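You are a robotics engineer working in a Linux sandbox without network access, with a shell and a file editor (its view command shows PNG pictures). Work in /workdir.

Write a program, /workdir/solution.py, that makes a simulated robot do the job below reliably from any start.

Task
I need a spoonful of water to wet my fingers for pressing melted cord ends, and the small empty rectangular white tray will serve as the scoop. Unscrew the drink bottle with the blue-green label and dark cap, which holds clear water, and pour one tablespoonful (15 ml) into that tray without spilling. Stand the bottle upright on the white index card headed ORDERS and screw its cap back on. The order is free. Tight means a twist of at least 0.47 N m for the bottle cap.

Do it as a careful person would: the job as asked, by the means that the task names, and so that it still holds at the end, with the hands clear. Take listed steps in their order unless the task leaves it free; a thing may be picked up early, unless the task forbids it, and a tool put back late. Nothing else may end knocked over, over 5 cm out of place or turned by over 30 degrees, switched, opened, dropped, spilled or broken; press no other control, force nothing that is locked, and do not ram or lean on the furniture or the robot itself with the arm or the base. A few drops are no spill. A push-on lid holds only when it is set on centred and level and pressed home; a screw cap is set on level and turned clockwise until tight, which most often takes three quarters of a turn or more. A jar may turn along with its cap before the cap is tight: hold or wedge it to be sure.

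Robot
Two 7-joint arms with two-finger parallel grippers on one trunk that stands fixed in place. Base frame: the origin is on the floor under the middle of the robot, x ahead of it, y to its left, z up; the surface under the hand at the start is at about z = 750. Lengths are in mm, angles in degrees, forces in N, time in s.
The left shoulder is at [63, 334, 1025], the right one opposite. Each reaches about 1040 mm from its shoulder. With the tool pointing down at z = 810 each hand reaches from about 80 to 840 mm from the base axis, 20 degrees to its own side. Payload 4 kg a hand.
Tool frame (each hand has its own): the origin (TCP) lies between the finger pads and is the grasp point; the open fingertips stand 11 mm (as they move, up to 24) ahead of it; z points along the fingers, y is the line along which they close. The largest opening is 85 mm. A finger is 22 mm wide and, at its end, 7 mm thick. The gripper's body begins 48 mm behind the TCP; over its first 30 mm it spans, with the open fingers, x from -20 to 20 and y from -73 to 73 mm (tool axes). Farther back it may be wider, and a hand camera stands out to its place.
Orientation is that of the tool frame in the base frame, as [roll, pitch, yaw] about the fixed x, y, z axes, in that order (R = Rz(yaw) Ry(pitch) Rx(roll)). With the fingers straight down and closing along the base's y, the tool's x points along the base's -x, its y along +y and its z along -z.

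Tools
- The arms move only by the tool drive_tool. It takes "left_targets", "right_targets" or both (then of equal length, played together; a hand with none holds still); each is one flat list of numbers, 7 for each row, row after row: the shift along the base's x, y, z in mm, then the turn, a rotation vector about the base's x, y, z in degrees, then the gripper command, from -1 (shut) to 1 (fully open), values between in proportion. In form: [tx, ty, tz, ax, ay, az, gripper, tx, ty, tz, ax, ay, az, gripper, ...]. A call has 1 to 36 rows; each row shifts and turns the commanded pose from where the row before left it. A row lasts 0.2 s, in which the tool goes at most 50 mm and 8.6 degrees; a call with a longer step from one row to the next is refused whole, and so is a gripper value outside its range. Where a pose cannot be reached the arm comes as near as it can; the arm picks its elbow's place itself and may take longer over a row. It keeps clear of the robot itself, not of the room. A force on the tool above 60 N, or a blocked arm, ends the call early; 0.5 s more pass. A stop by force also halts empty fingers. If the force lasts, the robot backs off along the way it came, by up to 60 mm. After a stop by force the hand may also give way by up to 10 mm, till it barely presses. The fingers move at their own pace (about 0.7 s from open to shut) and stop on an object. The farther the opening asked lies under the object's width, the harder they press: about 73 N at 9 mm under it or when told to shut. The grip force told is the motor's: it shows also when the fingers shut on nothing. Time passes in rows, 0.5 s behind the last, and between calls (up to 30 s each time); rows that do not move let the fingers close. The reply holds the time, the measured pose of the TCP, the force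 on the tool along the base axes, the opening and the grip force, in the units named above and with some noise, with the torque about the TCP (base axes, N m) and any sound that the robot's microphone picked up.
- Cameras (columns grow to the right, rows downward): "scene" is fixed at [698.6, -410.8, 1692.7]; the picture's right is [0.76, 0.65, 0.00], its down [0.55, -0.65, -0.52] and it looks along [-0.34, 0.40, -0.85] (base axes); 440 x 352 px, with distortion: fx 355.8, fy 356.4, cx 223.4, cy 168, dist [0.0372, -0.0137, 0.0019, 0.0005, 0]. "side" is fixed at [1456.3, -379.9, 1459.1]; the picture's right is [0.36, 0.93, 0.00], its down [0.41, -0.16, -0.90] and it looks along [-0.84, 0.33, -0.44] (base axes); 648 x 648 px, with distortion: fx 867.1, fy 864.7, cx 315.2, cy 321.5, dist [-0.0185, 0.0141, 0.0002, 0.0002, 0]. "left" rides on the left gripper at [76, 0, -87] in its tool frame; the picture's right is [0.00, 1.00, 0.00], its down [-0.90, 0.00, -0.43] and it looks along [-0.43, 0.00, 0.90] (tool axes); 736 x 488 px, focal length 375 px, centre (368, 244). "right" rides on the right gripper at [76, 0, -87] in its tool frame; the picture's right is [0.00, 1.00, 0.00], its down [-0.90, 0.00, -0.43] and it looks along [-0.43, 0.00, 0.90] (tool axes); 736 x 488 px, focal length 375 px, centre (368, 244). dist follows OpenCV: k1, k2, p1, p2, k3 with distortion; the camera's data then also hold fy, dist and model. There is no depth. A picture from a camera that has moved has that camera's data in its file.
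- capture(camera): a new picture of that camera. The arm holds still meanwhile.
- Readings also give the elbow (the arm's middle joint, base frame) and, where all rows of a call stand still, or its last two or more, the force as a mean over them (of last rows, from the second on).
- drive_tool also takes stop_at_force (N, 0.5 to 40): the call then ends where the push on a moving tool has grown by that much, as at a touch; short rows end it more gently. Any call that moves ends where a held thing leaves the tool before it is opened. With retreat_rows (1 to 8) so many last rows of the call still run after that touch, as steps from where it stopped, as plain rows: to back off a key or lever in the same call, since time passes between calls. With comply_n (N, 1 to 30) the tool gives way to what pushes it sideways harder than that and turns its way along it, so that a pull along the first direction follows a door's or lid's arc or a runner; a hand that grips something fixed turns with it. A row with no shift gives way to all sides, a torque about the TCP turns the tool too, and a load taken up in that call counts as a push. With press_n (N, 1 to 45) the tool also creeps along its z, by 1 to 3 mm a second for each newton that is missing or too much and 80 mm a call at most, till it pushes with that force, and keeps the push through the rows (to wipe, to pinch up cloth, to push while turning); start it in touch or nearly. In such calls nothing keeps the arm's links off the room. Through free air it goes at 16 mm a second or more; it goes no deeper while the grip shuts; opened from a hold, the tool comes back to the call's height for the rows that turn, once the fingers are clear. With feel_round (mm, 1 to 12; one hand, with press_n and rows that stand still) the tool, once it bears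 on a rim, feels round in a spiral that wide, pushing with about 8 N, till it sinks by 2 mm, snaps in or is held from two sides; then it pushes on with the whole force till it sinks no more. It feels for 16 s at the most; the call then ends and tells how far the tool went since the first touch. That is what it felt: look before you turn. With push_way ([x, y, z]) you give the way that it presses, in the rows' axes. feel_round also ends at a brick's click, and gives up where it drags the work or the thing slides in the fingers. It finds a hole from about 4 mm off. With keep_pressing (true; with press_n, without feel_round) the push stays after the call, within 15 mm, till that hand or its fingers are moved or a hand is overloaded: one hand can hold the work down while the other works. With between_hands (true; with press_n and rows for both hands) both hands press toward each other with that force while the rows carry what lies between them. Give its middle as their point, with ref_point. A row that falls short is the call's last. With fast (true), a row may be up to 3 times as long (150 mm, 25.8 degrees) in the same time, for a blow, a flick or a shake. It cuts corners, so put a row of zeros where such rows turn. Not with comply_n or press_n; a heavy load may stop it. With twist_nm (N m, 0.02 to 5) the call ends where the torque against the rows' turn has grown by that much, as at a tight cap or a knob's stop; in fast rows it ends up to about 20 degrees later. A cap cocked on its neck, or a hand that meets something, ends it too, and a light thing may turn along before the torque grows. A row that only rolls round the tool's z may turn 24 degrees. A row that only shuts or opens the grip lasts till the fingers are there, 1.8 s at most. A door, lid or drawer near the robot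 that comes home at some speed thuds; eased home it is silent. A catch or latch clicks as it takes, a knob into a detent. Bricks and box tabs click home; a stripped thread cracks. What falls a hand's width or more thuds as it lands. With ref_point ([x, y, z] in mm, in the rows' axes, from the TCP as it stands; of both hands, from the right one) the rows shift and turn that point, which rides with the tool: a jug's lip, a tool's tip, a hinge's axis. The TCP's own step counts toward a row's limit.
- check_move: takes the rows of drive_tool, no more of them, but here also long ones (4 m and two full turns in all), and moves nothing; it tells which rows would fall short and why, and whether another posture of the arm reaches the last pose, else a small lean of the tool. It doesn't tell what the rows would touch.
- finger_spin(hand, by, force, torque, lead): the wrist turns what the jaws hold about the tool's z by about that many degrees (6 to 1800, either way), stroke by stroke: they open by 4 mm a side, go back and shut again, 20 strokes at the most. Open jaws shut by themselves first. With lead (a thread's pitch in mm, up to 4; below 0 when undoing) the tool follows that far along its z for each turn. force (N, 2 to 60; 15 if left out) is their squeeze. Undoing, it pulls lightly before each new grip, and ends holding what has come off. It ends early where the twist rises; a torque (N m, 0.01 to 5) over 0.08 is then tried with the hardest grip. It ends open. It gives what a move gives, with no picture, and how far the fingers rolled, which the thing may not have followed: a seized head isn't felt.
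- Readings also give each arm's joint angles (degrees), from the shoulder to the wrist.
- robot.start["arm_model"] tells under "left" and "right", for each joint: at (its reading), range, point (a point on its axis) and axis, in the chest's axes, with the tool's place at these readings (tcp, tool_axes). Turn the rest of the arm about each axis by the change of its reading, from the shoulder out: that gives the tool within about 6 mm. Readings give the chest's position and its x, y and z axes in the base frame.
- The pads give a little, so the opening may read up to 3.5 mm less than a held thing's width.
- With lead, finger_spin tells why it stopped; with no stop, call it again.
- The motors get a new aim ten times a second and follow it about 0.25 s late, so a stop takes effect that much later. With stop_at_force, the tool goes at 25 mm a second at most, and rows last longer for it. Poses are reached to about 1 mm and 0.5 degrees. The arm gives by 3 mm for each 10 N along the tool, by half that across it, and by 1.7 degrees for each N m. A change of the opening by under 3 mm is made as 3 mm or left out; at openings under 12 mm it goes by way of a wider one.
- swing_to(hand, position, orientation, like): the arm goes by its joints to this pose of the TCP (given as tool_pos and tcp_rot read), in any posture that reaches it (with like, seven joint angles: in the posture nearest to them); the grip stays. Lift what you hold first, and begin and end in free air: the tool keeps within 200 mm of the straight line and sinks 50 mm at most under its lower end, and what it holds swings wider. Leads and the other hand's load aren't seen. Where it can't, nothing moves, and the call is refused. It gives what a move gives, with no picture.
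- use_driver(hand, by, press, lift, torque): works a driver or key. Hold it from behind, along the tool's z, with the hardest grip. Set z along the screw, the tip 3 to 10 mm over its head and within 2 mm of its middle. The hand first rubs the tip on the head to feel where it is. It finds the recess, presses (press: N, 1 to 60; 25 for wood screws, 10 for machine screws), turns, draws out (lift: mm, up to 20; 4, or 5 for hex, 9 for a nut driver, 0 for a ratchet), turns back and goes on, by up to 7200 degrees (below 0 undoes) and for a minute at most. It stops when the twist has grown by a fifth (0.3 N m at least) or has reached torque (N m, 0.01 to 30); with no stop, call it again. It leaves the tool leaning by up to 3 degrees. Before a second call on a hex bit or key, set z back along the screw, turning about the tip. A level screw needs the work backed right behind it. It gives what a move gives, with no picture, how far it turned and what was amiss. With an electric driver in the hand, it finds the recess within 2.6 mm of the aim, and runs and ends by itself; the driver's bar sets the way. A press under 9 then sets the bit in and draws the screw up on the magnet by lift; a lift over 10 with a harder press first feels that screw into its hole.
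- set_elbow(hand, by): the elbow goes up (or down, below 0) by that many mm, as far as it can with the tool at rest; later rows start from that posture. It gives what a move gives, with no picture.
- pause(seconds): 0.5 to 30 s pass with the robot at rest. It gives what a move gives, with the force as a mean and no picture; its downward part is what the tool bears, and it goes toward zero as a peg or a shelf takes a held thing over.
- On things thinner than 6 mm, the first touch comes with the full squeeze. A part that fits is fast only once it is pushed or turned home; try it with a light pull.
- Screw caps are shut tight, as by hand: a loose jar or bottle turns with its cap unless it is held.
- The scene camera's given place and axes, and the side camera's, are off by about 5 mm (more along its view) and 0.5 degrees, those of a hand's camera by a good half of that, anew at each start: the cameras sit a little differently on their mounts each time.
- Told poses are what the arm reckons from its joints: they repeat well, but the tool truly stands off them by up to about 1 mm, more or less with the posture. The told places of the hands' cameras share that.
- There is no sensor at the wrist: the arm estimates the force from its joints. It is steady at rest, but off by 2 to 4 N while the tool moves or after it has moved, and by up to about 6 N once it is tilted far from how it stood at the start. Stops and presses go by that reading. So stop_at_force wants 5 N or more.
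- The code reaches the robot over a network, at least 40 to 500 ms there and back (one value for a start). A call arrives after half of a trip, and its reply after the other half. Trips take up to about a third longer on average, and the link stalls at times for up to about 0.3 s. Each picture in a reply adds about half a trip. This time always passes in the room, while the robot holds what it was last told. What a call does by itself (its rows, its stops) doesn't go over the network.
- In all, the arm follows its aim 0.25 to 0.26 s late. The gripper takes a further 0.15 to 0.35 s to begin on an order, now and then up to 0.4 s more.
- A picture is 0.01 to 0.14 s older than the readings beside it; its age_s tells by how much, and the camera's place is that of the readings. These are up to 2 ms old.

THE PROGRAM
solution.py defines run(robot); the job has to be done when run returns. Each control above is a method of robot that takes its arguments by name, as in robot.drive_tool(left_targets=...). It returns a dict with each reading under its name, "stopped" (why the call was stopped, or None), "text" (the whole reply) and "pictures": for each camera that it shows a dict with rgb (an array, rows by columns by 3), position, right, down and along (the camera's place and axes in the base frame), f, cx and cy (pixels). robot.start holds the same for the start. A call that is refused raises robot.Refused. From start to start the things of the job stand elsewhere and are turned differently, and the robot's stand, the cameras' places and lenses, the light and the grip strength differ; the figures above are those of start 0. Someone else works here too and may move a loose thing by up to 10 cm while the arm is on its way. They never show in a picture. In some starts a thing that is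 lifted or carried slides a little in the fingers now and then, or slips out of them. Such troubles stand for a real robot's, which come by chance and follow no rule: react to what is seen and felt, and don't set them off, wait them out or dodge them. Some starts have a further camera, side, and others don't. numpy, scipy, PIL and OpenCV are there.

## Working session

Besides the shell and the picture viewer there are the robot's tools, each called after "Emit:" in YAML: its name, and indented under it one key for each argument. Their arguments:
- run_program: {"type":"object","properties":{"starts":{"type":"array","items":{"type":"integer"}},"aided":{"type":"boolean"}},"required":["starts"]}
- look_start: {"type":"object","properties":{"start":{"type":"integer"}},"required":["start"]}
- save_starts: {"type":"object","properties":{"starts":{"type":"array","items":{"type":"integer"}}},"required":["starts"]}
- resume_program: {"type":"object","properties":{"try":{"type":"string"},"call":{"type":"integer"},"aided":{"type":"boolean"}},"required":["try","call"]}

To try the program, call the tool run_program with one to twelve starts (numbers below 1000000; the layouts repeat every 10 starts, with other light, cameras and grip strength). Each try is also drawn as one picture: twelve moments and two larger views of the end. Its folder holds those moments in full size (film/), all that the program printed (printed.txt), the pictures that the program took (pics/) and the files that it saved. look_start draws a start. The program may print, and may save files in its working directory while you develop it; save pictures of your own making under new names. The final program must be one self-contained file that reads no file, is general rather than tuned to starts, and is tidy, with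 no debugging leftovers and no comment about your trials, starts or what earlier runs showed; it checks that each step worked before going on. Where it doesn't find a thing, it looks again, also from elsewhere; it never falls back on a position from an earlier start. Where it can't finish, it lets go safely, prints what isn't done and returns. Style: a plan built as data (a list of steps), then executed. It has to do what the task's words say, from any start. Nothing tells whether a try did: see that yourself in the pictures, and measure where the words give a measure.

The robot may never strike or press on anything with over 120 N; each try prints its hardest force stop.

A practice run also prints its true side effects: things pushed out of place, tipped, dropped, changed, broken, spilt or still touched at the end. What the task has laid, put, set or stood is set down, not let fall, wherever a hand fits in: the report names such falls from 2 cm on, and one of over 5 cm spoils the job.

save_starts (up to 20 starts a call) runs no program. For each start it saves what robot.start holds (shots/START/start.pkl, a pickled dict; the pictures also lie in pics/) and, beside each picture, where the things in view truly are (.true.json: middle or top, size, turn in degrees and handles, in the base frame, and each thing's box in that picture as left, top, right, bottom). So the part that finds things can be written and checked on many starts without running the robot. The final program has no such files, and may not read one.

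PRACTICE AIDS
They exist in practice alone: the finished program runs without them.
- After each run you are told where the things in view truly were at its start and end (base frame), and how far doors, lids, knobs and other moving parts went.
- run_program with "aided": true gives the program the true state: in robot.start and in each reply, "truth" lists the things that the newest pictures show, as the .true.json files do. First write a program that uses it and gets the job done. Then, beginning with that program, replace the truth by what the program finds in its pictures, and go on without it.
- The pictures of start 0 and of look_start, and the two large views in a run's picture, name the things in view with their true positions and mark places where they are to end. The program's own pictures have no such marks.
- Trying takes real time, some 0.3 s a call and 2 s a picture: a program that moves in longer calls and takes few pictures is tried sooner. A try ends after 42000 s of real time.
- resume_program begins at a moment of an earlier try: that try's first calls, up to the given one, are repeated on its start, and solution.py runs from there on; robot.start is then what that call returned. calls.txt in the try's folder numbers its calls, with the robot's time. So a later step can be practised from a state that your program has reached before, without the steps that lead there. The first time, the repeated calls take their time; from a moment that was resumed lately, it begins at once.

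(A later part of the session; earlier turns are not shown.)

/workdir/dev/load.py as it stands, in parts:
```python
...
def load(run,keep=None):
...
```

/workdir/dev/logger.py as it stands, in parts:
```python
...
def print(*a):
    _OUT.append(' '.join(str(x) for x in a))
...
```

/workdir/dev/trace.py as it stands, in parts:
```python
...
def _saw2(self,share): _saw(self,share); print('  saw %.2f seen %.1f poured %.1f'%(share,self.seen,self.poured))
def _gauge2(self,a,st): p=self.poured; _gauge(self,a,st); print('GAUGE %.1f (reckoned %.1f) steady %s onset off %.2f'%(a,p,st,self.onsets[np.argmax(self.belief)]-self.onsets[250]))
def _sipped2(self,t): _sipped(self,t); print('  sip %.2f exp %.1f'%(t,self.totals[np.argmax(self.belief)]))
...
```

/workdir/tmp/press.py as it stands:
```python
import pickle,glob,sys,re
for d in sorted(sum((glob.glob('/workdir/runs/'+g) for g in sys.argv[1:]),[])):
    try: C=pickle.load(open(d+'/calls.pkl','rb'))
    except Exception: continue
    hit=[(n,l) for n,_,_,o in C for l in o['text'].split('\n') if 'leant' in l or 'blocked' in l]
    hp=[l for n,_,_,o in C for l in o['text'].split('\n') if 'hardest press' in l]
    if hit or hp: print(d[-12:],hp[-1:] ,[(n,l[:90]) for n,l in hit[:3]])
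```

Emit:
run_program:
  starts: [124,101,102,111,93,126,121,113,120,125]
  aided: true

```text
start 124: the program ran to its end; ended at 517 s after 205 calls; force stops 0; side effects: bead tray tipped; spilled 14 ml or g; bead tray was pushed out of place; bead tray is still touched; something was spilt; picture: runs/020_start124/film.png
truly, at the start (base frame, mm): sports drink bottle middle [532.0, -56.0, 852.0], turned -63.0 degrees; bead tray middle [515.0, -226.0, 759.0], turned -42.0 degrees; index card middle [367.0, 30.0, 751.0], turned -113.0 degrees; bottle cap middle [532.0, -56.0, 950.0], turned -63.0 degrees; shaker lid middle [677.0, 135.0, 831.0], turned -52.0 degrees; pepper dial middle [676.0, 136.0, 830.0], turned to 90.0 degrees (shut 0.0, open 90.0); shaker lid middle [706.0, 98.0, 831.0], turned -70.0 degrees; salt dial middle [707.0, 98.0, 830.0], turned to 0.0 degrees (shut 0.0, open 90.0); pepper shaker middle [677.0, 135.0, 791.0], turned -52.0 degrees; paracord middle [630.0, 53.0, 753.0]; salt shaker middle [706.0, 98.0, 791.0], turned -70.0 degrees
truly, at the end (base frame, mm): sports drink bottle middle [368.0, 30.0, 854.0], turned -70.0 degrees; bead tray middle [582.0, -287.0, 862.0], turned 137.0 degrees; index card middle [367.0, 30.0, 751.0], turned -113.0 degrees; paracord middle [653.0, -415.0, 753.0]; beaded sleeve middle [724.0, -351.0, 758.0], turned 130.0 degrees; lighter middle [729.0, -347.0, 758.0], turned 130.0 degrees; right sunglasses arm middle [761.0, -194.0, 773.0], turned to 0.0 degrees (shut 0.0, open 90.0); spark wheel middle [755.0, -322.0, 758.0], turned to 0.0 degrees (shut 0.0, open 360.0); left sunglasses arm middle [746.0, -74.0, 773.0], turned to -0.0 degrees (shut 0.0, open 82.0);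 sunglasses middle [820.0, -124.0, 771.0], turned -82.0 degrees; paracord offcut middle [571.0, -556.0, 752.0]; bottle cap middle [368.0, 30.0, 952.0], turned -159.0 degrees; bottle cap middle [902.0, -190.0, 950.0], turned -80.0 degrees; candle lid middle [800.0, -500.0, 791.0], turned -90.0 degrees; sports drink bottle middle [902.0, -190.0, 852.0], turned -80.0 degrees; paracord middle [630.0, 53.0, 753.0]
truly, parts that move: pepper dial turns from 0 (shut) to 90 (open) degrees: 90 at the start, 90 to 90 on the way, 90 at the end; salt dial turns from 0 (shut) to 90 (open) degrees: 0 at the start, 0 to 0 on the way, 0 at the end; left sunglasses arm turns from 0 (shut) to 82 (open) degrees: -0 at the start, -0 to -0 on the way, -0 at the end; right sunglasses arm turns from 0 (shut) to 90 (open) degrees: 0 at the start, 0 to 0 on the way, 0 at the end; gas lever slides from 0 (shut) to 3 (open) mm: -0 at the start, -0 to -0 on the way, -0 at the end; spark wheel turns from 0 (shut) to 360 (open) degrees: 0 at the start, 0 to 0 on the way, 0 at the end

start 101: the program ran to its end; ended at 480 s after 202 calls; force stops 0; side effects: bead tray tipped; spilled 14 ml or g; bead tray was pushed out of place; bead tray is still touched; something was spilt; picture: runs/020_start101/film.png
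truly, at the start (base frame, mm): sports drink bottle middle [520.0, 50.0, 852.0], turned -57.0 degrees; bead tray middle [332.0, -115.0, 759.0], turned 159.0 degrees; index card middle [452.0, 343.0, 751.0], turned -115.0 degrees; bottle cap middle [520.0, 50.0, 950.0], turned -57.0 degrees; shaker lid middle [677.0, 135.0, 831.0], turned -52.0 degrees; pepper dial middle [676.0, 136.0, 830.0], turned to 90.0 degrees (shut 0.0, open 90.0); shaker lid middle [706.0, 98.0, 831.0], turned -70.0 degrees; salt dial middle [707.0, 98.0, 830.0], turned to 0.0 degrees (shut 0.0, open 90.0); pepper shaker middle [677.0, 135.0, 791.0], turned -52.0 degrees; paracord offcut middle [566.0, 426.0, 752.0]
truly, at the end (base frame, mm): sports drink bottle middle [454.0, 343.0, 854.0], turned -32.0 degrees; bead tray middle [247.0, -82.0, 862.0], turned -20.0 degrees; index card middle [452.0, 343.0, 751.0], turned -115.0 degrees; bottle cap middle [454.0, 343.0, 952.0], turned -122.0 degrees; paracord offcut middle [566.0, 426.0, 752.0]; paracord middle [630.0, 53.0, 753.0]
truly, parts that move: pepper dial turns from 0 (shut) to 90 (open) degrees: 90 at the start, 90 to 90 on the way, 90 at the end; salt dial turns from 0 (shut) to 90 (open) degrees: 0 at the start, 0 to 0 on the way, 0 at the end; left sunglasses arm turns from 0 (shut) to 82 (open) degrees: -0 at the start, -0 to -0 on the way, -0 at the end; right sunglasses arm turns from 0 (shut) to 90 (open) degrees: 0 at the start, 0 to 0 on the way, 0 at the end; spark wheel turns from 0 (shut) to 360 (open) degrees: 0 at the start, 0 to 0 on the way, 0 at the end

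start 102: the program ran to its end; ended at 543 s after 198 calls; force stops 0; side effects: bead tray tipped; spilled 14 ml or g; bead tray was pushed out of place; bead tray is still touched; something was spilt; picture: runs/020_start102/film.png
truly, at the start (base frame, mm): sports drink bottle middle [501.0, 56.0, 852.0], turned 73.0 degrees; bead tray middle [423.0, -96.0, 759.0], turned 31.0 degrees; index card middle [416.0, 293.0, 751.0], turned -145.0 degrees; bottle cap middle [501.0, 56.0, 950.0], turned 73.0 degrees
truly, at the end (base frame, mm): sports drink bottle middle [414.0, 292.0, 854.0], turned 99.0 degrees; bead tray middle [387.0, -36.0, 879.0], turned 31.0 degrees; index card middle [416.0, 293.0, 751.0], turned -145.0 degrees; bottle cap middle [414.0, 292.0, 952.0], turned 6.0 degrees; paracord middle [580.0, 103.0, 753.0]; left sunglasses arm middle [696.0, -24.0, 773.0], turned to -0.0 degrees (shut 0.0, open 82.0); shaker lid middle [656.0, 148.0, 831.0], turned -70.0 degrees; salt dial middle [657.0, 148.0, 830.0], turned to 0.0 degrees (shut 0.0, open 90.0); shaker lid middle [627.0, 185.0, 831.0], turned -52.0 degrees; pepper dial middle [626.0, 186.0, 830.0], turned to 90.0 degrees (shut 0.0, open 90.0); right sunglasses arm middle [711.0, -144.0, 773.0], turned to 0.0 degrees (shut 0.0, open 90.0); salt shaker middle [656.0, 148.0, 791.0], turned -70.0 degrees; pepper shaker middle [627.0, 185.0, 791.0], turned -52.0 degrees; paracord offcut middle [516.0, 476.0, 752.0]; sunglasses middle [770.0, -74.0, 771.0], turned -82.0 degrees; paracord middle [603.0, -365.0, 753.0]
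truly, parts that move: pepper dial turns from 0 (shut) to 90 (open) degrees: 90 at the start, 90 to 90 on the way, 90 at the end; salt dial turns from 0 (shut) to 90 (open) degrees: 0 at the start, 0 to 0 on the way, 0 at the end; right sunglasses arm turns from 0 (shut) to 90 (open) degrees: 0 at the start, 0 to 0 on the way, 0 at the end; left sunglasses arm turns from 0 (shut) to 82 (open) degrees: -0 at the start, -0 to -0 on the way, -0 at the end; gas lever slides from 0 (shut) to 3 (open) mm: -0 at the start, -0 to -0 on the way, -0 at the end; spark wheel turns from 0 (shut) to 360 (open) degrees: 0 at the start, 0 to 0 on the way, 0 at the end; green plunger slides from 0 (shut) to 4 (open) mm: -0 at the start, -0 to -0 on the way, -0 at the end

start 111: the program ran to its end; ended at 490 s after 180 calls; force stops 0; side effects: bead tray tipped; spilled 14 ml or g; bead tray was pushed out of place; order card was pushed out of place; bead tray is still touched; something was spilt; picture: runs/020_start111/film.png
truly, at the start (base frame, mm): sports drink bottle middle [520.0, 50.0, 852.0], turned -57.0 degrees; bead tray middle [332.0, -115.0, 759.0], turned 159.0 degrees; index card middle [452.0, 343.0, 751.0], turned -115.0 degrees; bottle cap middle [520.0, 50.0, 950.0], turned -57.0 degrees; paracord middle [630.0, 53.0, 753.0]
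truly, at the end (base frame, mm): sports drink bottle middle [424.0, 433.0, 854.0], turned -25.0 degrees; bead tray middle [241.0, -80.0, 864.0], turned -21.0 degrees; index card middle [429.0, 428.0, 751.0], turned -140.0 degrees; bottle cap middle [424.0, 433.0, 952.0], turned -119.0 degrees; paracord offcut middle [566.0, 426.0, 752.0]; paracord middle [630.0, 53.0, 753.0]
truly, parts that move: pepper dial turns from 0 (shut) to 90 (open) degrees: 90 at the start, 90 to 90 on the way, 90 at the end; salt dial turns from 0 (shut) to 90 (open) degrees: 0 at the start, 0 to 0 on the way, 0 at the end; left sunglasses arm turns from 0 (shut) to 82 (open) degrees: -0 at the start, -0 to -0 on the way, -0 at the end; right sunglasses arm turns from 0 (shut) to 90 (open) degrees: 0 at the start, 0 to 0 on the way, 0 at the end

start 93: the program ran to its end; ended at 709 s after 352 calls; force stops 0; side effects: order card was pushed out of place; picture: runs/020_start93/film.png
truly, at the start (base frame, mm): sports drink bottle middle [490.0, -19.0, 852.0], turned 40.0 degrees; bead tray middle [295.0, -270.0, 759.0], turned 64.0 degrees; index card middle [370.0, 280.0, 751.0], turned -89.0 degrees; bottle cap middle [490.0, -19.0, 950.0], turned 40.0 degrees; shaker lid middle [627.0, 185.0, 831.0], turned -52.0 degrees; pepper dial middle [626.0, 186.0, 830.0], turned to 90.0 degrees (shut 0.0, open 90.0); shaker lid middle [656.0, 148.0, 831.0], turned -70.0 degrees; salt dial middle [657.0, 148.0, 830.0], turned to 0.0 degrees (shut 0.0, open 90.0); pepper shaker middle [627.0, 185.0, 791.0], turned -52.0 degrees; paracord middle [580.0, 103.0, 753.0]; salt shaker middle [656.0, 148.0, 791.0], turned -70.0 degrees; left sunglasses arm middle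 [696.0, -24.0, 773.0], turned to -0.0 degrees (shut 0.0, open 82.0)
truly, at the end (base frame, mm): sports drink bottle middle [323.0, 367.0, 854.0], turned 103.0 degrees; bead tray middle [295.0, -270.0, 759.0], turned 64.0 degrees; index card middle [325.0, 362.0, 751.0], turned -80.0 degrees; bottle cap middle [323.0, 367.0, 952.0], turned -6.0 degrees
truly, parts that move: pepper dial turns from 0 (shut) to 90 (open) degrees: 90 at the start, 90 to 90 on the way, 90 at the end; salt dial turns from 0 (shut) to 90 (open) degrees: 0 at the start, 0 to 0 on the way, 0 at the end; left sunglasses arm turns from 0 (shut) to 82 (open) degrees: -0 at the start, -0 to -0 on the way, -0 at the end; right sunglasses arm turns from 0 (shut) to 90 (open) degrees: 0 at the start, 0 to 0 on the way, 0 at the end; gas lever slides from 0 (shut) to 3 (open) mm: -0 at the start, -0 to -0 on the way, -0 at the end; spark wheel turns from 0 (shut) to 360 (open) degrees: 0 at the start, 0 to 0 on the way, 0 at the end

start 126: the program ran to its end; ended at 487 s after 188 calls; force stops 0; side effects: bead tray tipped; spilled 13 ml or g; bead tray was pushed out of place; bead tray is still touched; something was spilt; picture: runs/020_start126/film.png
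truly, at the start (base frame, mm): sports drink bottle middle [496.0, 129.0, 852.0], turned 72.0 degrees; bead tray middle [282.0, -16.0, 759.0], turned 3.0 degrees; index card middle [310.0, 253.0, 751.0], turned -27.0 degrees; bottle cap middle [496.0, 129.0, 950.0], turned 72.0 degrees; paracord middle [580.0, 103.0, 753.0]; paracord offcut middle [516.0, 476.0, 752.0]; shaker lid middle [656.0, 148.0, 831.0], turned -70.0 degrees; shaker lid middle [627.0, 185.0, 831.0], turned -52.0 degrees; pepper dial middle [626.0, 186.0, 830.0], turned to 90.0 degrees (shut 0.0, open 90.0); salt dial middle [657.0, 148.0, 830.0], turned to 0.0 degrees (shut 0.0, open 90.0)
truly, at the end (base frame, mm): sports drink bottle middle [310.0, 255.0, 854.0], turned 72.0 degrees; bead tray middle [190.0, -22.0, 862.0], turned -176.0 degrees; index card middle [310.0, 253.0, 751.0], turned -27.0 degrees; bottle cap middle [310.0, 255.0, 952.0], turned -14.0 degrees; paracord offcut middle [516.0, 476.0, 752.0]; paracord middle [580.0, 103.0, 753.0]; shaker lid middle [627.0, 185.0, 831.0], turned -52.0 degrees; pepper dial middle [626.0, 186.0, 830.0], turned to 90.0 degrees (shut 0.0, open 90.0)
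truly, parts that move: pepper dial turns from 0 (shut) to 90 (open) degrees: 90 at the start, 90 to 90 on the way, 90 at the end; salt dial turns from 0 (shut) to 90 (open) degrees: 0 at the start, 0 to 0 on the way, 0 at the end; right sunglasses arm turns from 0 (shut) to 90 (open) degrees: 0 at the start, 0 to 0 on the way, 0 at the end; left sunglasses arm turns from 0 (shut) to 82 (open) degrees: -0 at the start, -0 to -0 on the way, -0 at the end; green plunger slides from 0 (shut) to 4 (open) mm: -0 at the start, -0 to -0 on the way, -0 at the end; spark wheel turns from 0 (shut) to 360 (open) degrees: 0 at the start, 0 to 0 on the way, 0 at the end

start 121: the program ran to its end; ended at 460 s after 201 calls; force stops 0; side effects: bead tray tipped; spilled 15 ml or g; bead tray was pushed out of place; bead tray is still touched; something was spilt; picture: runs/020_start121/film.png
truly, at the start (base frame, mm): sports drink bottle middle [520.0, 50.0, 852.0], turned -57.0 degrees; bead tray middle [332.0, -115.0, 759.0], turned 159.0 degrees; index card middle [452.0, 343.0, 751.0], turned -115.0 degrees; bottle cap middle [520.0, 50.0, 950.0], turned -57.0 degrees; shaker lid middle [677.0, 135.0, 831.0], turned -52.0 degrees; pepper dial middle [676.0, 136.0, 830.0], turned to 90.0 degrees (shut 0.0, open 90.0)
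truly, at the end (base frame, mm): sports drink bottle middle [451.0, 342.0, 854.0], turned -31.0 degrees; bead tray middle [246.0, -82.0, 861.0], turned -20.0 degrees; index card middle [452.0, 343.0, 751.0], turned -115.0 degrees; bottle cap middle [451.0, 342.0, 952.0], turned -121.0 degrees; paracord offcut middle [566.0, 426.0, 752.0]; paracord middle [630.0, 53.0, 753.0]
truly, parts that move: pepper dial turns from 0 (shut) to 90 (open) degrees: 90 at the start, 90 to 90 on the way, 90 at the end; salt dial turns from 0 (shut) to 90 (open) degrees: 0 at the start, 0 to 0 on the way, 0 at the end; left sunglasses arm turns from 0 (shut) to 82 (open) degrees: -0 at the start, -0 to -0 on the way, -0 at the end; right sunglasses arm turns from 0 (shut) to 90 (open) degrees: 0 at the start, 0 to 0 on the way, 0 at the end; spark wheel turns from 0 (shut) to 360 (open) degrees: 0 at the start, 0 to 0 on the way, 0 at the end

start 113: the program ran to its end; ended at 607 s after 294 calls; force stops 0; side effects: none; picture: runs/020_start113/film.png
truly, at the start (base frame, mm): sports drink bottle middle [490.0, -19.0, 852.0], turned 40.0 degrees; bead tray middle [295.0, -270.0, 759.0], turned 64.0 degrees; index card middle [370.0, 280.0, 751.0], turned -89.0 degrees; bottle cap middle [490.0, -19.0, 950.0], turned 40.0 degrees; shaker lid middle [627.0, 185.0, 831.0], turned -52.0 degrees; pepper dial middle [626.0, 186.0, 830.0], turned to 90.0 degrees (shut 0.0, open 90.0); shaker lid middle [656.0, 148.0, 831.0], turned -70.0 degrees; salt dial middle [657.0, 148.0, 830.0], turned to 0.0 degrees (shut 0.0, open 90.0); pepper shaker middle [627.0, 185.0, 791.0], turned -52.0 degrees; paracord middle [580.0, 103.0, 753.0]; salt shaker middle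 [656.0, 148.0, 791.0], turned -70.0 degrees
truly, at the end (base frame, mm): sports drink bottle middle [369.0, 280.0, 854.0], turned 84.0 degrees; bead tray middle [295.0, -270.0, 759.0], turned 64.0 degrees; index card middle [370.0, 280.0, 751.0], turned -89.0 degrees; bottle cap middle [369.0, 280.0, 952.0], turned -25.0 degrees; paracord offcut middle [516.0, 476.0, 752.0]; shaker lid middle [627.0, 185.0, 831.0], turned -52.0 degrees; pepper dial middle [626.0, 186.0, 830.0], turned to 90.0 degrees (shut 0.0, open 90.0); paracord middle [603.0, -365.0, 753.0]
truly, parts that move: pepper dial turns from 0 (shut) to 90 (open) degrees: 90 at the start, 90 to 90 on the way, 90 at the end; salt dial turns from 0 (shut) to 90 (open) degrees: 0 at the start, 0 to 0 on the way, 0 at the end; right sunglasses arm turns from 0 (shut) to 90 (open) degrees: 0 at the start, 0 to 0 on the way, 0 at the end; left sunglasses arm turns from 0 (shut) to 82 (open) degrees: -0 at the start, -0 to -0 on the way, -0 at the end; gas lever slides from 0 (shut) to 3 (open) mm: -0 at the start, -0 to -0 on the way, -0 at the end; spark wheel turns from 0 (shut) to 360 (open) degrees: 0 at the start, 0 to 0 on the way, 0 at the end

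start 120: the program ran to its end; ended at 607 s after 286 calls; force stops 0; side effects: bead tray tipped; spilled 14 ml or g; bead tray was pushed out of place; order card was pushed out of place; bead tray is still touched; something was spilt; picture: runs/020_start120/film.png
truly, at the start (base frame, mm): sports drink bottle middle [522.0, -91.0, 852.0], turned 133.0 degrees; bead tray middle [499.0, -247.0, 759.0], turned -153.0 degrees; index card middle [421.0, 361.0, 751.0], turned -162.0 degrees; bottle cap middle [522.0, -91.0, 950.0], turned 133.0 degrees; shaker lid middle [677.0, 185.0, 831.0], turned -52.0 degrees; pepper dial middle [676.0, 186.0, 830.0], turned to 90.0 degrees (shut 0.0, open 90.0); shaker lid middle [706.0, 148.0, 831.0], turned -70.0 degrees; salt dial middle [707.0, 148.0, 830.0], turned to 0.0 degrees (shut 0.0, open 90.0); pepper shaker middle [677.0, 185.0, 791.0], turned -52.0 degrees; paracord middle [630.0, 103.0, 753.0]; salt shaker middle [706.0, 148.0, 791.0], turned -70.0 degrees; paracord middle [653.0, -365.0, 753.0]
truly, at the end (base frame, mm): sports drink bottle middle [404.0, 423.0, 854.0], turned -155.0 degrees; bead tray middle [542.0, -337.0, 878.0], turned -155.0 degrees; index card middle [403.0, 421.0, 751.0], turned -161.0 degrees; bottle cap middle [404.0, 423.0, 952.0], turned 102.0 degrees; paracord middle [653.0, -365.0, 753.0]; beaded sleeve middle [724.0, -301.0, 758.0], turned 130.0 degrees; paracord offcut middle [571.0, -506.0, 752.0]; right sunglasses arm middle [761.0, -144.0, 773.0], turned to 0.0 degrees (shut 0.0, open 90.0); candle lid middle [800.0, -450.0, 791.0], turned -90.0 degrees; candle tin middle [800.0, -450.0, 771.0], turned -90.0 degrees; left sunglasses arm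 middle [746.0, -24.0, 773.0], turned to -0.0 degrees (shut 0.0, open 82.0); sunglasses middle [820.0, -74.0, 771.0], turned -82.0 degrees; paracord offcut middle [566.0, 476.0, 752.0]; bead middle [890.0, -430.0, 755.0], turned -90.0 degrees; bottle cap middle [902.0, -140.0, 950.0], turned -80.0 degrees; sports drink bottle middle [902.0, -140.0, 852.0], turned -80.0 degrees
truly, parts that move: pepper dial turns from 0 (shut) to 90 (open) degrees: 90 at the start, 90 to 90 on the way, 90 at the end; salt dial turns from 0 (shut) to 90 (open) degrees: 0 at the start, 0 to 0 on the way, 0 at the end; right sunglasses arm turns from 0 (shut) to 90 (open) degrees: 0 at the start, 0 to 0 on the way, 0 at the end; left sunglasses arm turns from 0 (shut) to 82 (open) degrees: -0 at the start, -0 to -0 on the way, -0 at the end; gas lever slides from 0 (shut) to 3 (open) mm: -0 at the start, -0 to -0 on the way, -0 at the end; spark wheel turns from 0 (shut) to 360 (open) degrees: 0 at the start, 0 to 0 on the way, 0 at the end

start 125: the program ran to its end; ended at 420 s after 175 calls; force stops 0; side effects: bead tray tipped; spilled 14 ml or g; bead tray was pushed out of place; bead tray is still touched; something was spilt; picture: runs/020_start125/film.png
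truly, at the start (base frame, mm): sports drink bottle middle [511.0, -101.0, 852.0], turned -177.0 degrees; bead tray middle [468.0, -304.0, 759.0], turned -166.0 degrees; index card middle [420.0, 321.0, 751.0], turned 84.0 degrees; bottle cap middle [511.0, -101.0, 950.0], turned -177.0 degrees; shaker lid middle [626.0, 136.0, 831.0], turned -52.0 degrees; pepper dial middle [626.0, 136.0, 830.0], turned to 90.0 degrees (shut 0.0, open 90.0); shaker lid middle [656.0, 98.0, 831.0], turned -70.0 degrees; salt dial middle [657.0, 98.0, 830.0], turned to 0.0 degrees (shut 0.0, open 90.0); pepper shaker middle [626.0, 136.0, 791.0], turned -52.0 degrees; paracord middle [580.0, 53.0, 753.0]; salt shaker middle [656.0, 98.0, 791.0], turned -70.0 degrees; paracord middle [603.0, -415.0, 753.0]; right sunglasses arm middle [711.0, -194.0, 773.0], turned to 0.0 degrees (shut 0.0, open 90.0); left sunglasses arm middle [696.0, -73.0, 773.0], turned to -0.0 degrees (shut 0.0, open 82.0); beaded sleeve middle [675.0, -351.0, 758.0], turned 130.0 degrees; lighter middle [679.0, -347.0, 758.0], turned 130.0 degrees
truly, at the end (base frame, mm): sports drink bottle middle [420.0, 322.0, 854.0], turned -143.0 degrees; bead tray middle [484.0, -372.0, 878.0], turned -167.0 degrees; index card middle [420.0, 321.0, 751.0], turned 84.0 degrees; bottle cap middle [420.0, 322.0, 952.0], turned 127.0 degrees; paracord middle [603.0, -415.0, 753.0]; beaded sleeve middle [675.0, -351.0, 758.0], turned 130.0 degrees; lighter middle [679.0, -347.0, 758.0], turned 130.0 degrees; paracord offcut middle [521.0, -556.0, 752.0]; right sunglasses arm middle [711.0, -194.0, 773.0], turned to 0.0 degrees (shut 0.0, open 90.0); candle lid middle [750.0, -500.0, 791.0], turned -90.0 degrees;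 left sunglasses arm middle [696.0, -73.0, 773.0], turned to -0.0 degrees (shut 0.0, open 82.0); paracord offcut middle [516.0, 426.0, 752.0]; sunglasses middle [770.0, -124.0, 771.0], turned -82.0 degrees; bottle cap middle [852.0, -189.0, 950.0], turned -80.0 degrees; sports drink bottle middle [852.0, -189.0, 852.0], turned -80.0 degrees; paracord middle [580.0, 53.0, 753.0]
truly, parts that move: pepper dial turns from 0 (shut) to 90 (open) degrees: 90 at the start, 90 to 90 on the way, 90 at the end; salt dial turns from 0 (shut) to 90 (open) degrees: 0 at the start, 0 to 0 on the way, 0 at the end; right sunglasses arm turns from 0 (shut) to 90 (open) degrees: 0 at the start, 0 to 0 on the way, 0 at the end; left sunglasses arm turns from 0 (shut) to 82 (open) degrees: -0 at the start, -0 to -0 on the way, -0 at the end; gas lever slides from 0 (shut) to 3 (open) mm: -0 at the start, -0 to -0 on the way, -0 at the end; spark wheel turns from 0 (shut) to 360 (open) degrees: 0 at the start, 0 to 0 on the way, 0 at the end
```

```bash
cd /workdir; for s in runs/020_start*; do echo "$s: $(grep -E 'GAUGE|Not done|^dump' $s/out.txt | sed 's/ onset.*//; s/GAUGE //; s/reckoned //; s/steady //' | cut -c1-60 | tr '\n' ';')"; done; python3 tmp/press.py '020_*'; cat > tmp/card.py <<'E'
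import pickle,numpy as np,sys
for run in sys.argv[1:]:
    C=pickle.load(open('/workdir/runs/%s/calls.pkl'%run,'rb')); print(run)
    n0=max(n for n,name,k,o in C if name=='finger_spin'); on=False; last=None
    for n,name,k,o in C:
        if n<=n0 or name=='capture': continue
        if 'right_targets' in k or k.get('hand')=='right': continue
        if 38<o['left_width']<44: on=True
        if not on: continue
        T={t['name']:t for t in o.get('truth',[]) if 'centre' in t and t['centre'][0]<800}
        f=lambda t:'' if not t else '%s t%s y%.0f'%([int(x) for x in t['centre']],t.get('tilt'),t.get('yaw'))
        print(n,'%.1f'%o['t'],o['left_tool_pos'],o['left_width'],round(o['left_gripper_force']),np.round(o['left_wrist_force']).astype(int),'B',f(T.get('sports drink bottle')),'C',f(T.get('index card')),(o.get('stopped') or '')[:70])
E
python3 tmp/card.py 020_start111 020_start93 020_start120
```

```text
runs/020_start101: 12.8 (11.9) True;14.5 (15.0) True;dump None;
runs/020_start102: 8.8 (8.8) True;15.1 (14.3) True;dump None;
runs/020_start111: 15.6 (14.3) True;dump None;
runs/020_start113: -0.0 (0.0) False;10.1 (11.9) True;12.3 (12.4) True;12.3 (12.3) False;15.3 (15.2) True;Not done: dump: max() iterable argument is empty;
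runs/020_start120: 6.1 (8.6) False;6.1 (6.1) False;12.1 (9.0) True;14.1 (14.2) True;dump stopped in row 11 (right hand): the held thing left the;dump None;
runs/020_start121: 11.8 (12.8) True;15.5 (14.3) True;dump None;
runs/020_start124: 13.5 (13.2) True;14.9 (14.7) True;dump None;
runs/020_start125: 14.1 (13.5) True;dump None;
runs/020_start126: 16.7 (14.6) True;dump None;
runs/020_start93: 13.3 (14.3) True;13.5 (13.3) False;13.4 (13.5) False;13.6 (13.4) False;13.4 (14.7) True;13.9 (13.4) False;14.9 (14.8) True;Not done: dump: max() iterable argument is empty;
020_start111
147 417.8 [527.4, 49.4, 961.4] 40.3 33 [ 1  0 -1] B [524, 50, 852] t0 y-65 C [452, 343, 751] t0 y-115 
148 419.3 [528.2, 49.4, 972.9] 40.3 34 [ 1  0 -3] B [525, 50, 864] t0 y-65 C [452, 343, 751] t0 y-115 
149 427.3 [454.0, 343.3, 973.9] 40.9 39 [ 0 -2  2] B [457, 341, 853] t1 y-34 C [432, 417, 751] t0 y-130 
150 428.9 [453.9, 343.1, 973.8] 40.9 38 [-1 -2 -1] B [457, 341, 853] t1 y-34 C [432, 417, 751] t0 y-131 stopped in row 4 (left hand): the force on the tool changed by as much
151 431.0 [454.2, 343.1, 973.7] 62.4 0 [0 1 0] B [455, 365, 854] t6 y-34 C [429, 428, 751] t0 y-140 
152 433.2 [453.8, 343.1, 1050.2] 62.4 0 [0 0 0] B [458, 374, 853] t2 y-35 C [429, 428, 752] t2 y-140 
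153 434.4 [450.7, 343.0, 1072.9] 62.4 0 [ 0 -1  0] B [458, 374, 853] t2 y-35 C [429, 428, 752] t2 y-140 
155 436.7 [414.1, 342.4, 1072.9] 62.4 0 [ 0  0 -1] B [458, 374, 853] t2 y-35 C [429, 428, 752] t2 y-140 
157 439.4 [462.8, 371.5, 998.4] 62.4 0 [0 0 0] B [458, 374, 853] t2 y-35 C [429, 428, 752] t2 y-140 
159 442.4 [461.4, 372.1, 960.6] 62.4 0 [-1  0  0] B [458, 374, 853] t2 y-35 C [429, 428, 752] t2 y-140 
160 445.1 [461.6, 371.9, 961.0] 40.9 34 [-1 -1  0] B [458, 374, 853] t2 y-35 C [429, 428, 752] t2 y-140 
161 446.5 [462.1, 372.3, 973.0] 40.9 34 [ 0  0 -3] B [458, 375, 865] t2 y-35 C [429, 428, 751] t0 y-140 
162 449.2 [430.0, 429.8, 972.7] 40.9 34 [ 1  0 -3] B [426, 431, 865] t2 y-25 C [429, 428, 751] t0 y-140 
163 452.1 [430.2, 429.8, 962.8] 40.9 33 [ 0  0 -3] B [426, 431, 855] t2 y-25 C [429, 428, 751] t0 y-140 stopped in row 10 (left hand): the force on the tool changed by as muc
164 454.1 [430.0, 429.7, 962.7] 62.4 0 [0 0 0] B [424, 433, 854] t0 y-25 C [429, 428, 751] t0 y-140 
165 456.3 [429.7, 430.2, 1049.9] 62.4 0 [0 0 0] B [424, 433, 854] t0 y-25 C [429, 428, 751] t0 y-140 
166 457.6 [426.2, 428.6, 1073.0] 62.4 0 [ 0  0 -2] B [424, 433, 854] t0 y-25 C [429, 428, 751] t0 y-140 
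168 459.9 [391.1, 419.2, 1072.6] 62.4 0 [0 2 0] B [424, 433, 854] t0 y-25 C [429, 428, 751] t0 y-140 
171 463.5 [420.2, 429.3, 1130.3] 62.4 0 [-1  0 -1] B [424, 433, 854] t0 y-25 C [429, 428, 751] t0 y-140 
020_start93
324 663.7 [492.3, -23.1, 961.3] 40.6 34 [0 1 1] B [492, -22, 852] t0 y54 C [370, 280, 751] t0 y-89 
325 664.9 [492.0, -24.6, 973.2] 40.6 34 [ 1  1 -3] B [492, -23, 864] t1 y54 C [370, 280, 751] t0 y-89 
326 672.7 [369.1, 277.0, 972.8] 40.6 36 [ 0 -1 -2] B [368, 274, 854] t2 y84 C [326, 359, 753] t2 y-80 
327 673.9 [368.8, 279.2, 972.7] 40.6 36 [ 0  0 -1] B [367, 276, 854] t2 y84 C [325, 361, 754] t3 y-80 
328 675.2 [369.2, 278.7, 972.0] 40.6 37 [-2 -1  1] B [368, 276, 853] t2 y84 C [325, 361, 755] t5 y-80 stopped in row 4 (left hand): the force on the tool changed by as much
329 677.2 [369.1, 278.6, 972.0] 62.1 0 [-2 -1  1] B [367, 273, 852] t0 y84 C [325, 361, 755] t5 y-80 
330 679.2 [368.3, 278.7, 1050.0] 62.1 0 [ 0  0 -1] B [367, 273, 852] t0 y84 C [325, 361, 755] t5 y-80 
331 680.2 [365.2, 279.7, 1072.9] 62.1 0 [ 0  0 -1] B [367, 273, 852] t0 y84 C [325, 361, 755] t5 y-80 
333 681.9 [329.6, 285.2, 1073.0] 62.1 0 [1 0 0] B [367, 273, 852] t0 y84 C [325, 361, 755] t5 y-80 
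335 684.0 [367.4, 272.3, 998.3] 62.1 0 [-1  1  1] B [367, 273, 852] t0 y84 C [325, 361, 755] t5 y-80 
337 686.4 [366.8, 272.2, 960.5] 62.1 0 [-1  0  2] B [367, 273, 852] t0 y84 C [325, 361, 755] t5 y-80 
338 687.6 [367.0, 272.2, 960.8] 62.1 0 [-1  0  2] B [367, 273, 852] t0 y84 C [325, 361, 755] t5 y-80 
339 689.6 [367.0, 272.3, 960.9] 40.6 34 [-1  1  2] B [367, 272, 852] t0 y85 C [325, 361, 754] t4 y-80 
340 690.8 [367.0, 272.3, 972.8] 40.6 34 [ 0  0 -2] B [367, 273, 864] t0 y85 C [325, 362, 751] t0 y-80 
341 694.0 [322.9, 365.8, 972.7] 40.6 34 [ 1 -1 -2] B [323, 366, 864] t0 y103 C [325, 362, 751] t0 y-80 
342 696.4 [323.2, 365.6, 963.2] 40.6 34 [2 1 0] B [323, 366, 855] t0 y103 C [325, 362, 751] t0 y-80 stopped in row 9 (left hand): the force on the tool changed by as much
343 698.2 [323.2, 365.6, 963.2] 62.7 0 [1 1 1] B [323, 367, 854] t0 y103 C [325, 362, 751] t0 y-80 
344 700.2 [322.5, 365.9, 1049.9] 62.7 0 [0 1 0] B [323, 367, 854] t0 y103 C [325, 362, 751] t0 y-80 
345 701.2 [318.9, 364.6, 1073.2] 62.7 0 [1 1 0] B [323, 367, 854] t0 y103 C [325, 362, 751] t0 y-80 
347 703.1 [283.5, 360.0, 1072.8] 62.7 0 [2 0 0] B [323, 367, 854] t0 y103 C [325, 362, 751] t0 y-80 
350 706.4 [420.4, 430.5, 1129.3] 62.7 0 [-1  1  0] B [323, 367, 854] t0 y103 C [325, 362, 751] t0 y-80 
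020_start120
241 517.1 [526.9, -99.0, 961.3] 40.5 34 [-1  0  0] B [527, -99, 852] t0 y144 C [421, 361, 751] t0 y-162 
242 518.2 [527.1, -100.1, 973.1] 40.5 33 [-1  0 -2] B [526, -99, 864] t1 y143 C [421, 361, 751] t0 y-162 
243 526.0 [448.1, 243.1, 975.0] 40.5 32 [ 0 -3  7] B [450, 239, 853] t2 y178 C [421, 361, 751] t0 y-162 
244 530.4 [421.7, 358.8, 975.0] 40.5 32 [ 0 -3  5] B [424, 355, 853] t3 y-170 C [404, 418, 751] t0 y-160 
245 531.8 [421.5, 359.5, 974.9] 40.5 32 [ 0 -1  1] B [423, 356, 853] t2 y-170 C [403, 420, 751] t0 y-161 stopped in row 4 (left hand): the force on the tool changed by as much
246 533.6 [421.6, 359.3, 975.0] 62.4 0 [0 0 0] B [421, 339, 854] t5 y-170 C [403, 421, 751] t0 y-161 
247 535.6 [421.3, 359.7, 1049.9] 62.4 0 [-1  0  0] B [421, 331, 852] t0 y-170 C [403, 421, 751] t0 y-161 
248 536.5 [418.5, 360.8, 1073.3] 62.4 0 [-1  0  0] B [421, 331, 852] t0 y-170 C [403, 421, 751] t0 y-161 
250 538.2 [381.2, 356.5, 1072.8] 62.4 0 [0 0 0] B [421, 331, 852] t0 y-170 C [403, 421, 751] t0 y-161 
252 540.4 [421.5, 330.2, 998.9] 62.4 0 [0 0 2] B [421, 331, 852] t0 y-170 C [403, 421, 751] t0 y-161 
254 542.8 [421.4, 329.9, 960.6] 62.4 0 [0 0 1] B [421, 331, 852] t0 y-170 C [403, 421, 751] t0 y-161 
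255 544.6 [421.4, 330.1, 960.8] 40.7 33 [0 0 1] B [421, 330, 852] t0 y-170 C [403, 421, 751] t0 y-161 
256 545.8 [421.6, 329.7, 973.3] 40.7 34 [-2  0 -2] B [421, 330, 865] t0 y-170 C [403, 421, 751] t0 y-161 
257 548.9 [404.9, 423.0, 973.1] 40.7 33 [-1  0 -1] B [404, 423, 864] t0 y-155 C [403, 421, 751] t0 y-161 
258 551.6 [404.5, 422.8, 962.7] 40.7 34 [-1  1  0] B [404, 423, 854] t0 y-155 C [403, 421, 751] t0 y-161 stopped in row 11 (left hand): the force on the tool changed by as muc
259 553.5 [404.5, 422.8, 962.7] 62.4 0 [-1  1  1] B [404, 423, 854] t0 y-155 C [403, 421, 751] t0 y-161 
260 555.5 [404.8, 422.6, 1050.4] 62.9 0 [-2  0  0] B [404, 423, 854] t0 y-155 C [403, 421, 751] t0 y-161 
261 556.5 [399.7, 421.7, 1072.6] 62.4 0 [0 0 0] B [404, 423, 854] t0 y-155 C [403, 421, 751] t0 y-161 
263 558.2 [364.9, 412.4, 1072.4] 62.9 0 [-1  1  0] B [404, 423, 854] t0 y-155 C [403, 421, 751] t0 y-161 
266 561.0 [419.7, 430.5, 1129.2] 62.9 0 [-1  0  0] B [404, 423, 854] t0 y-155 C [403, 421, 751] t0 y-161 
```

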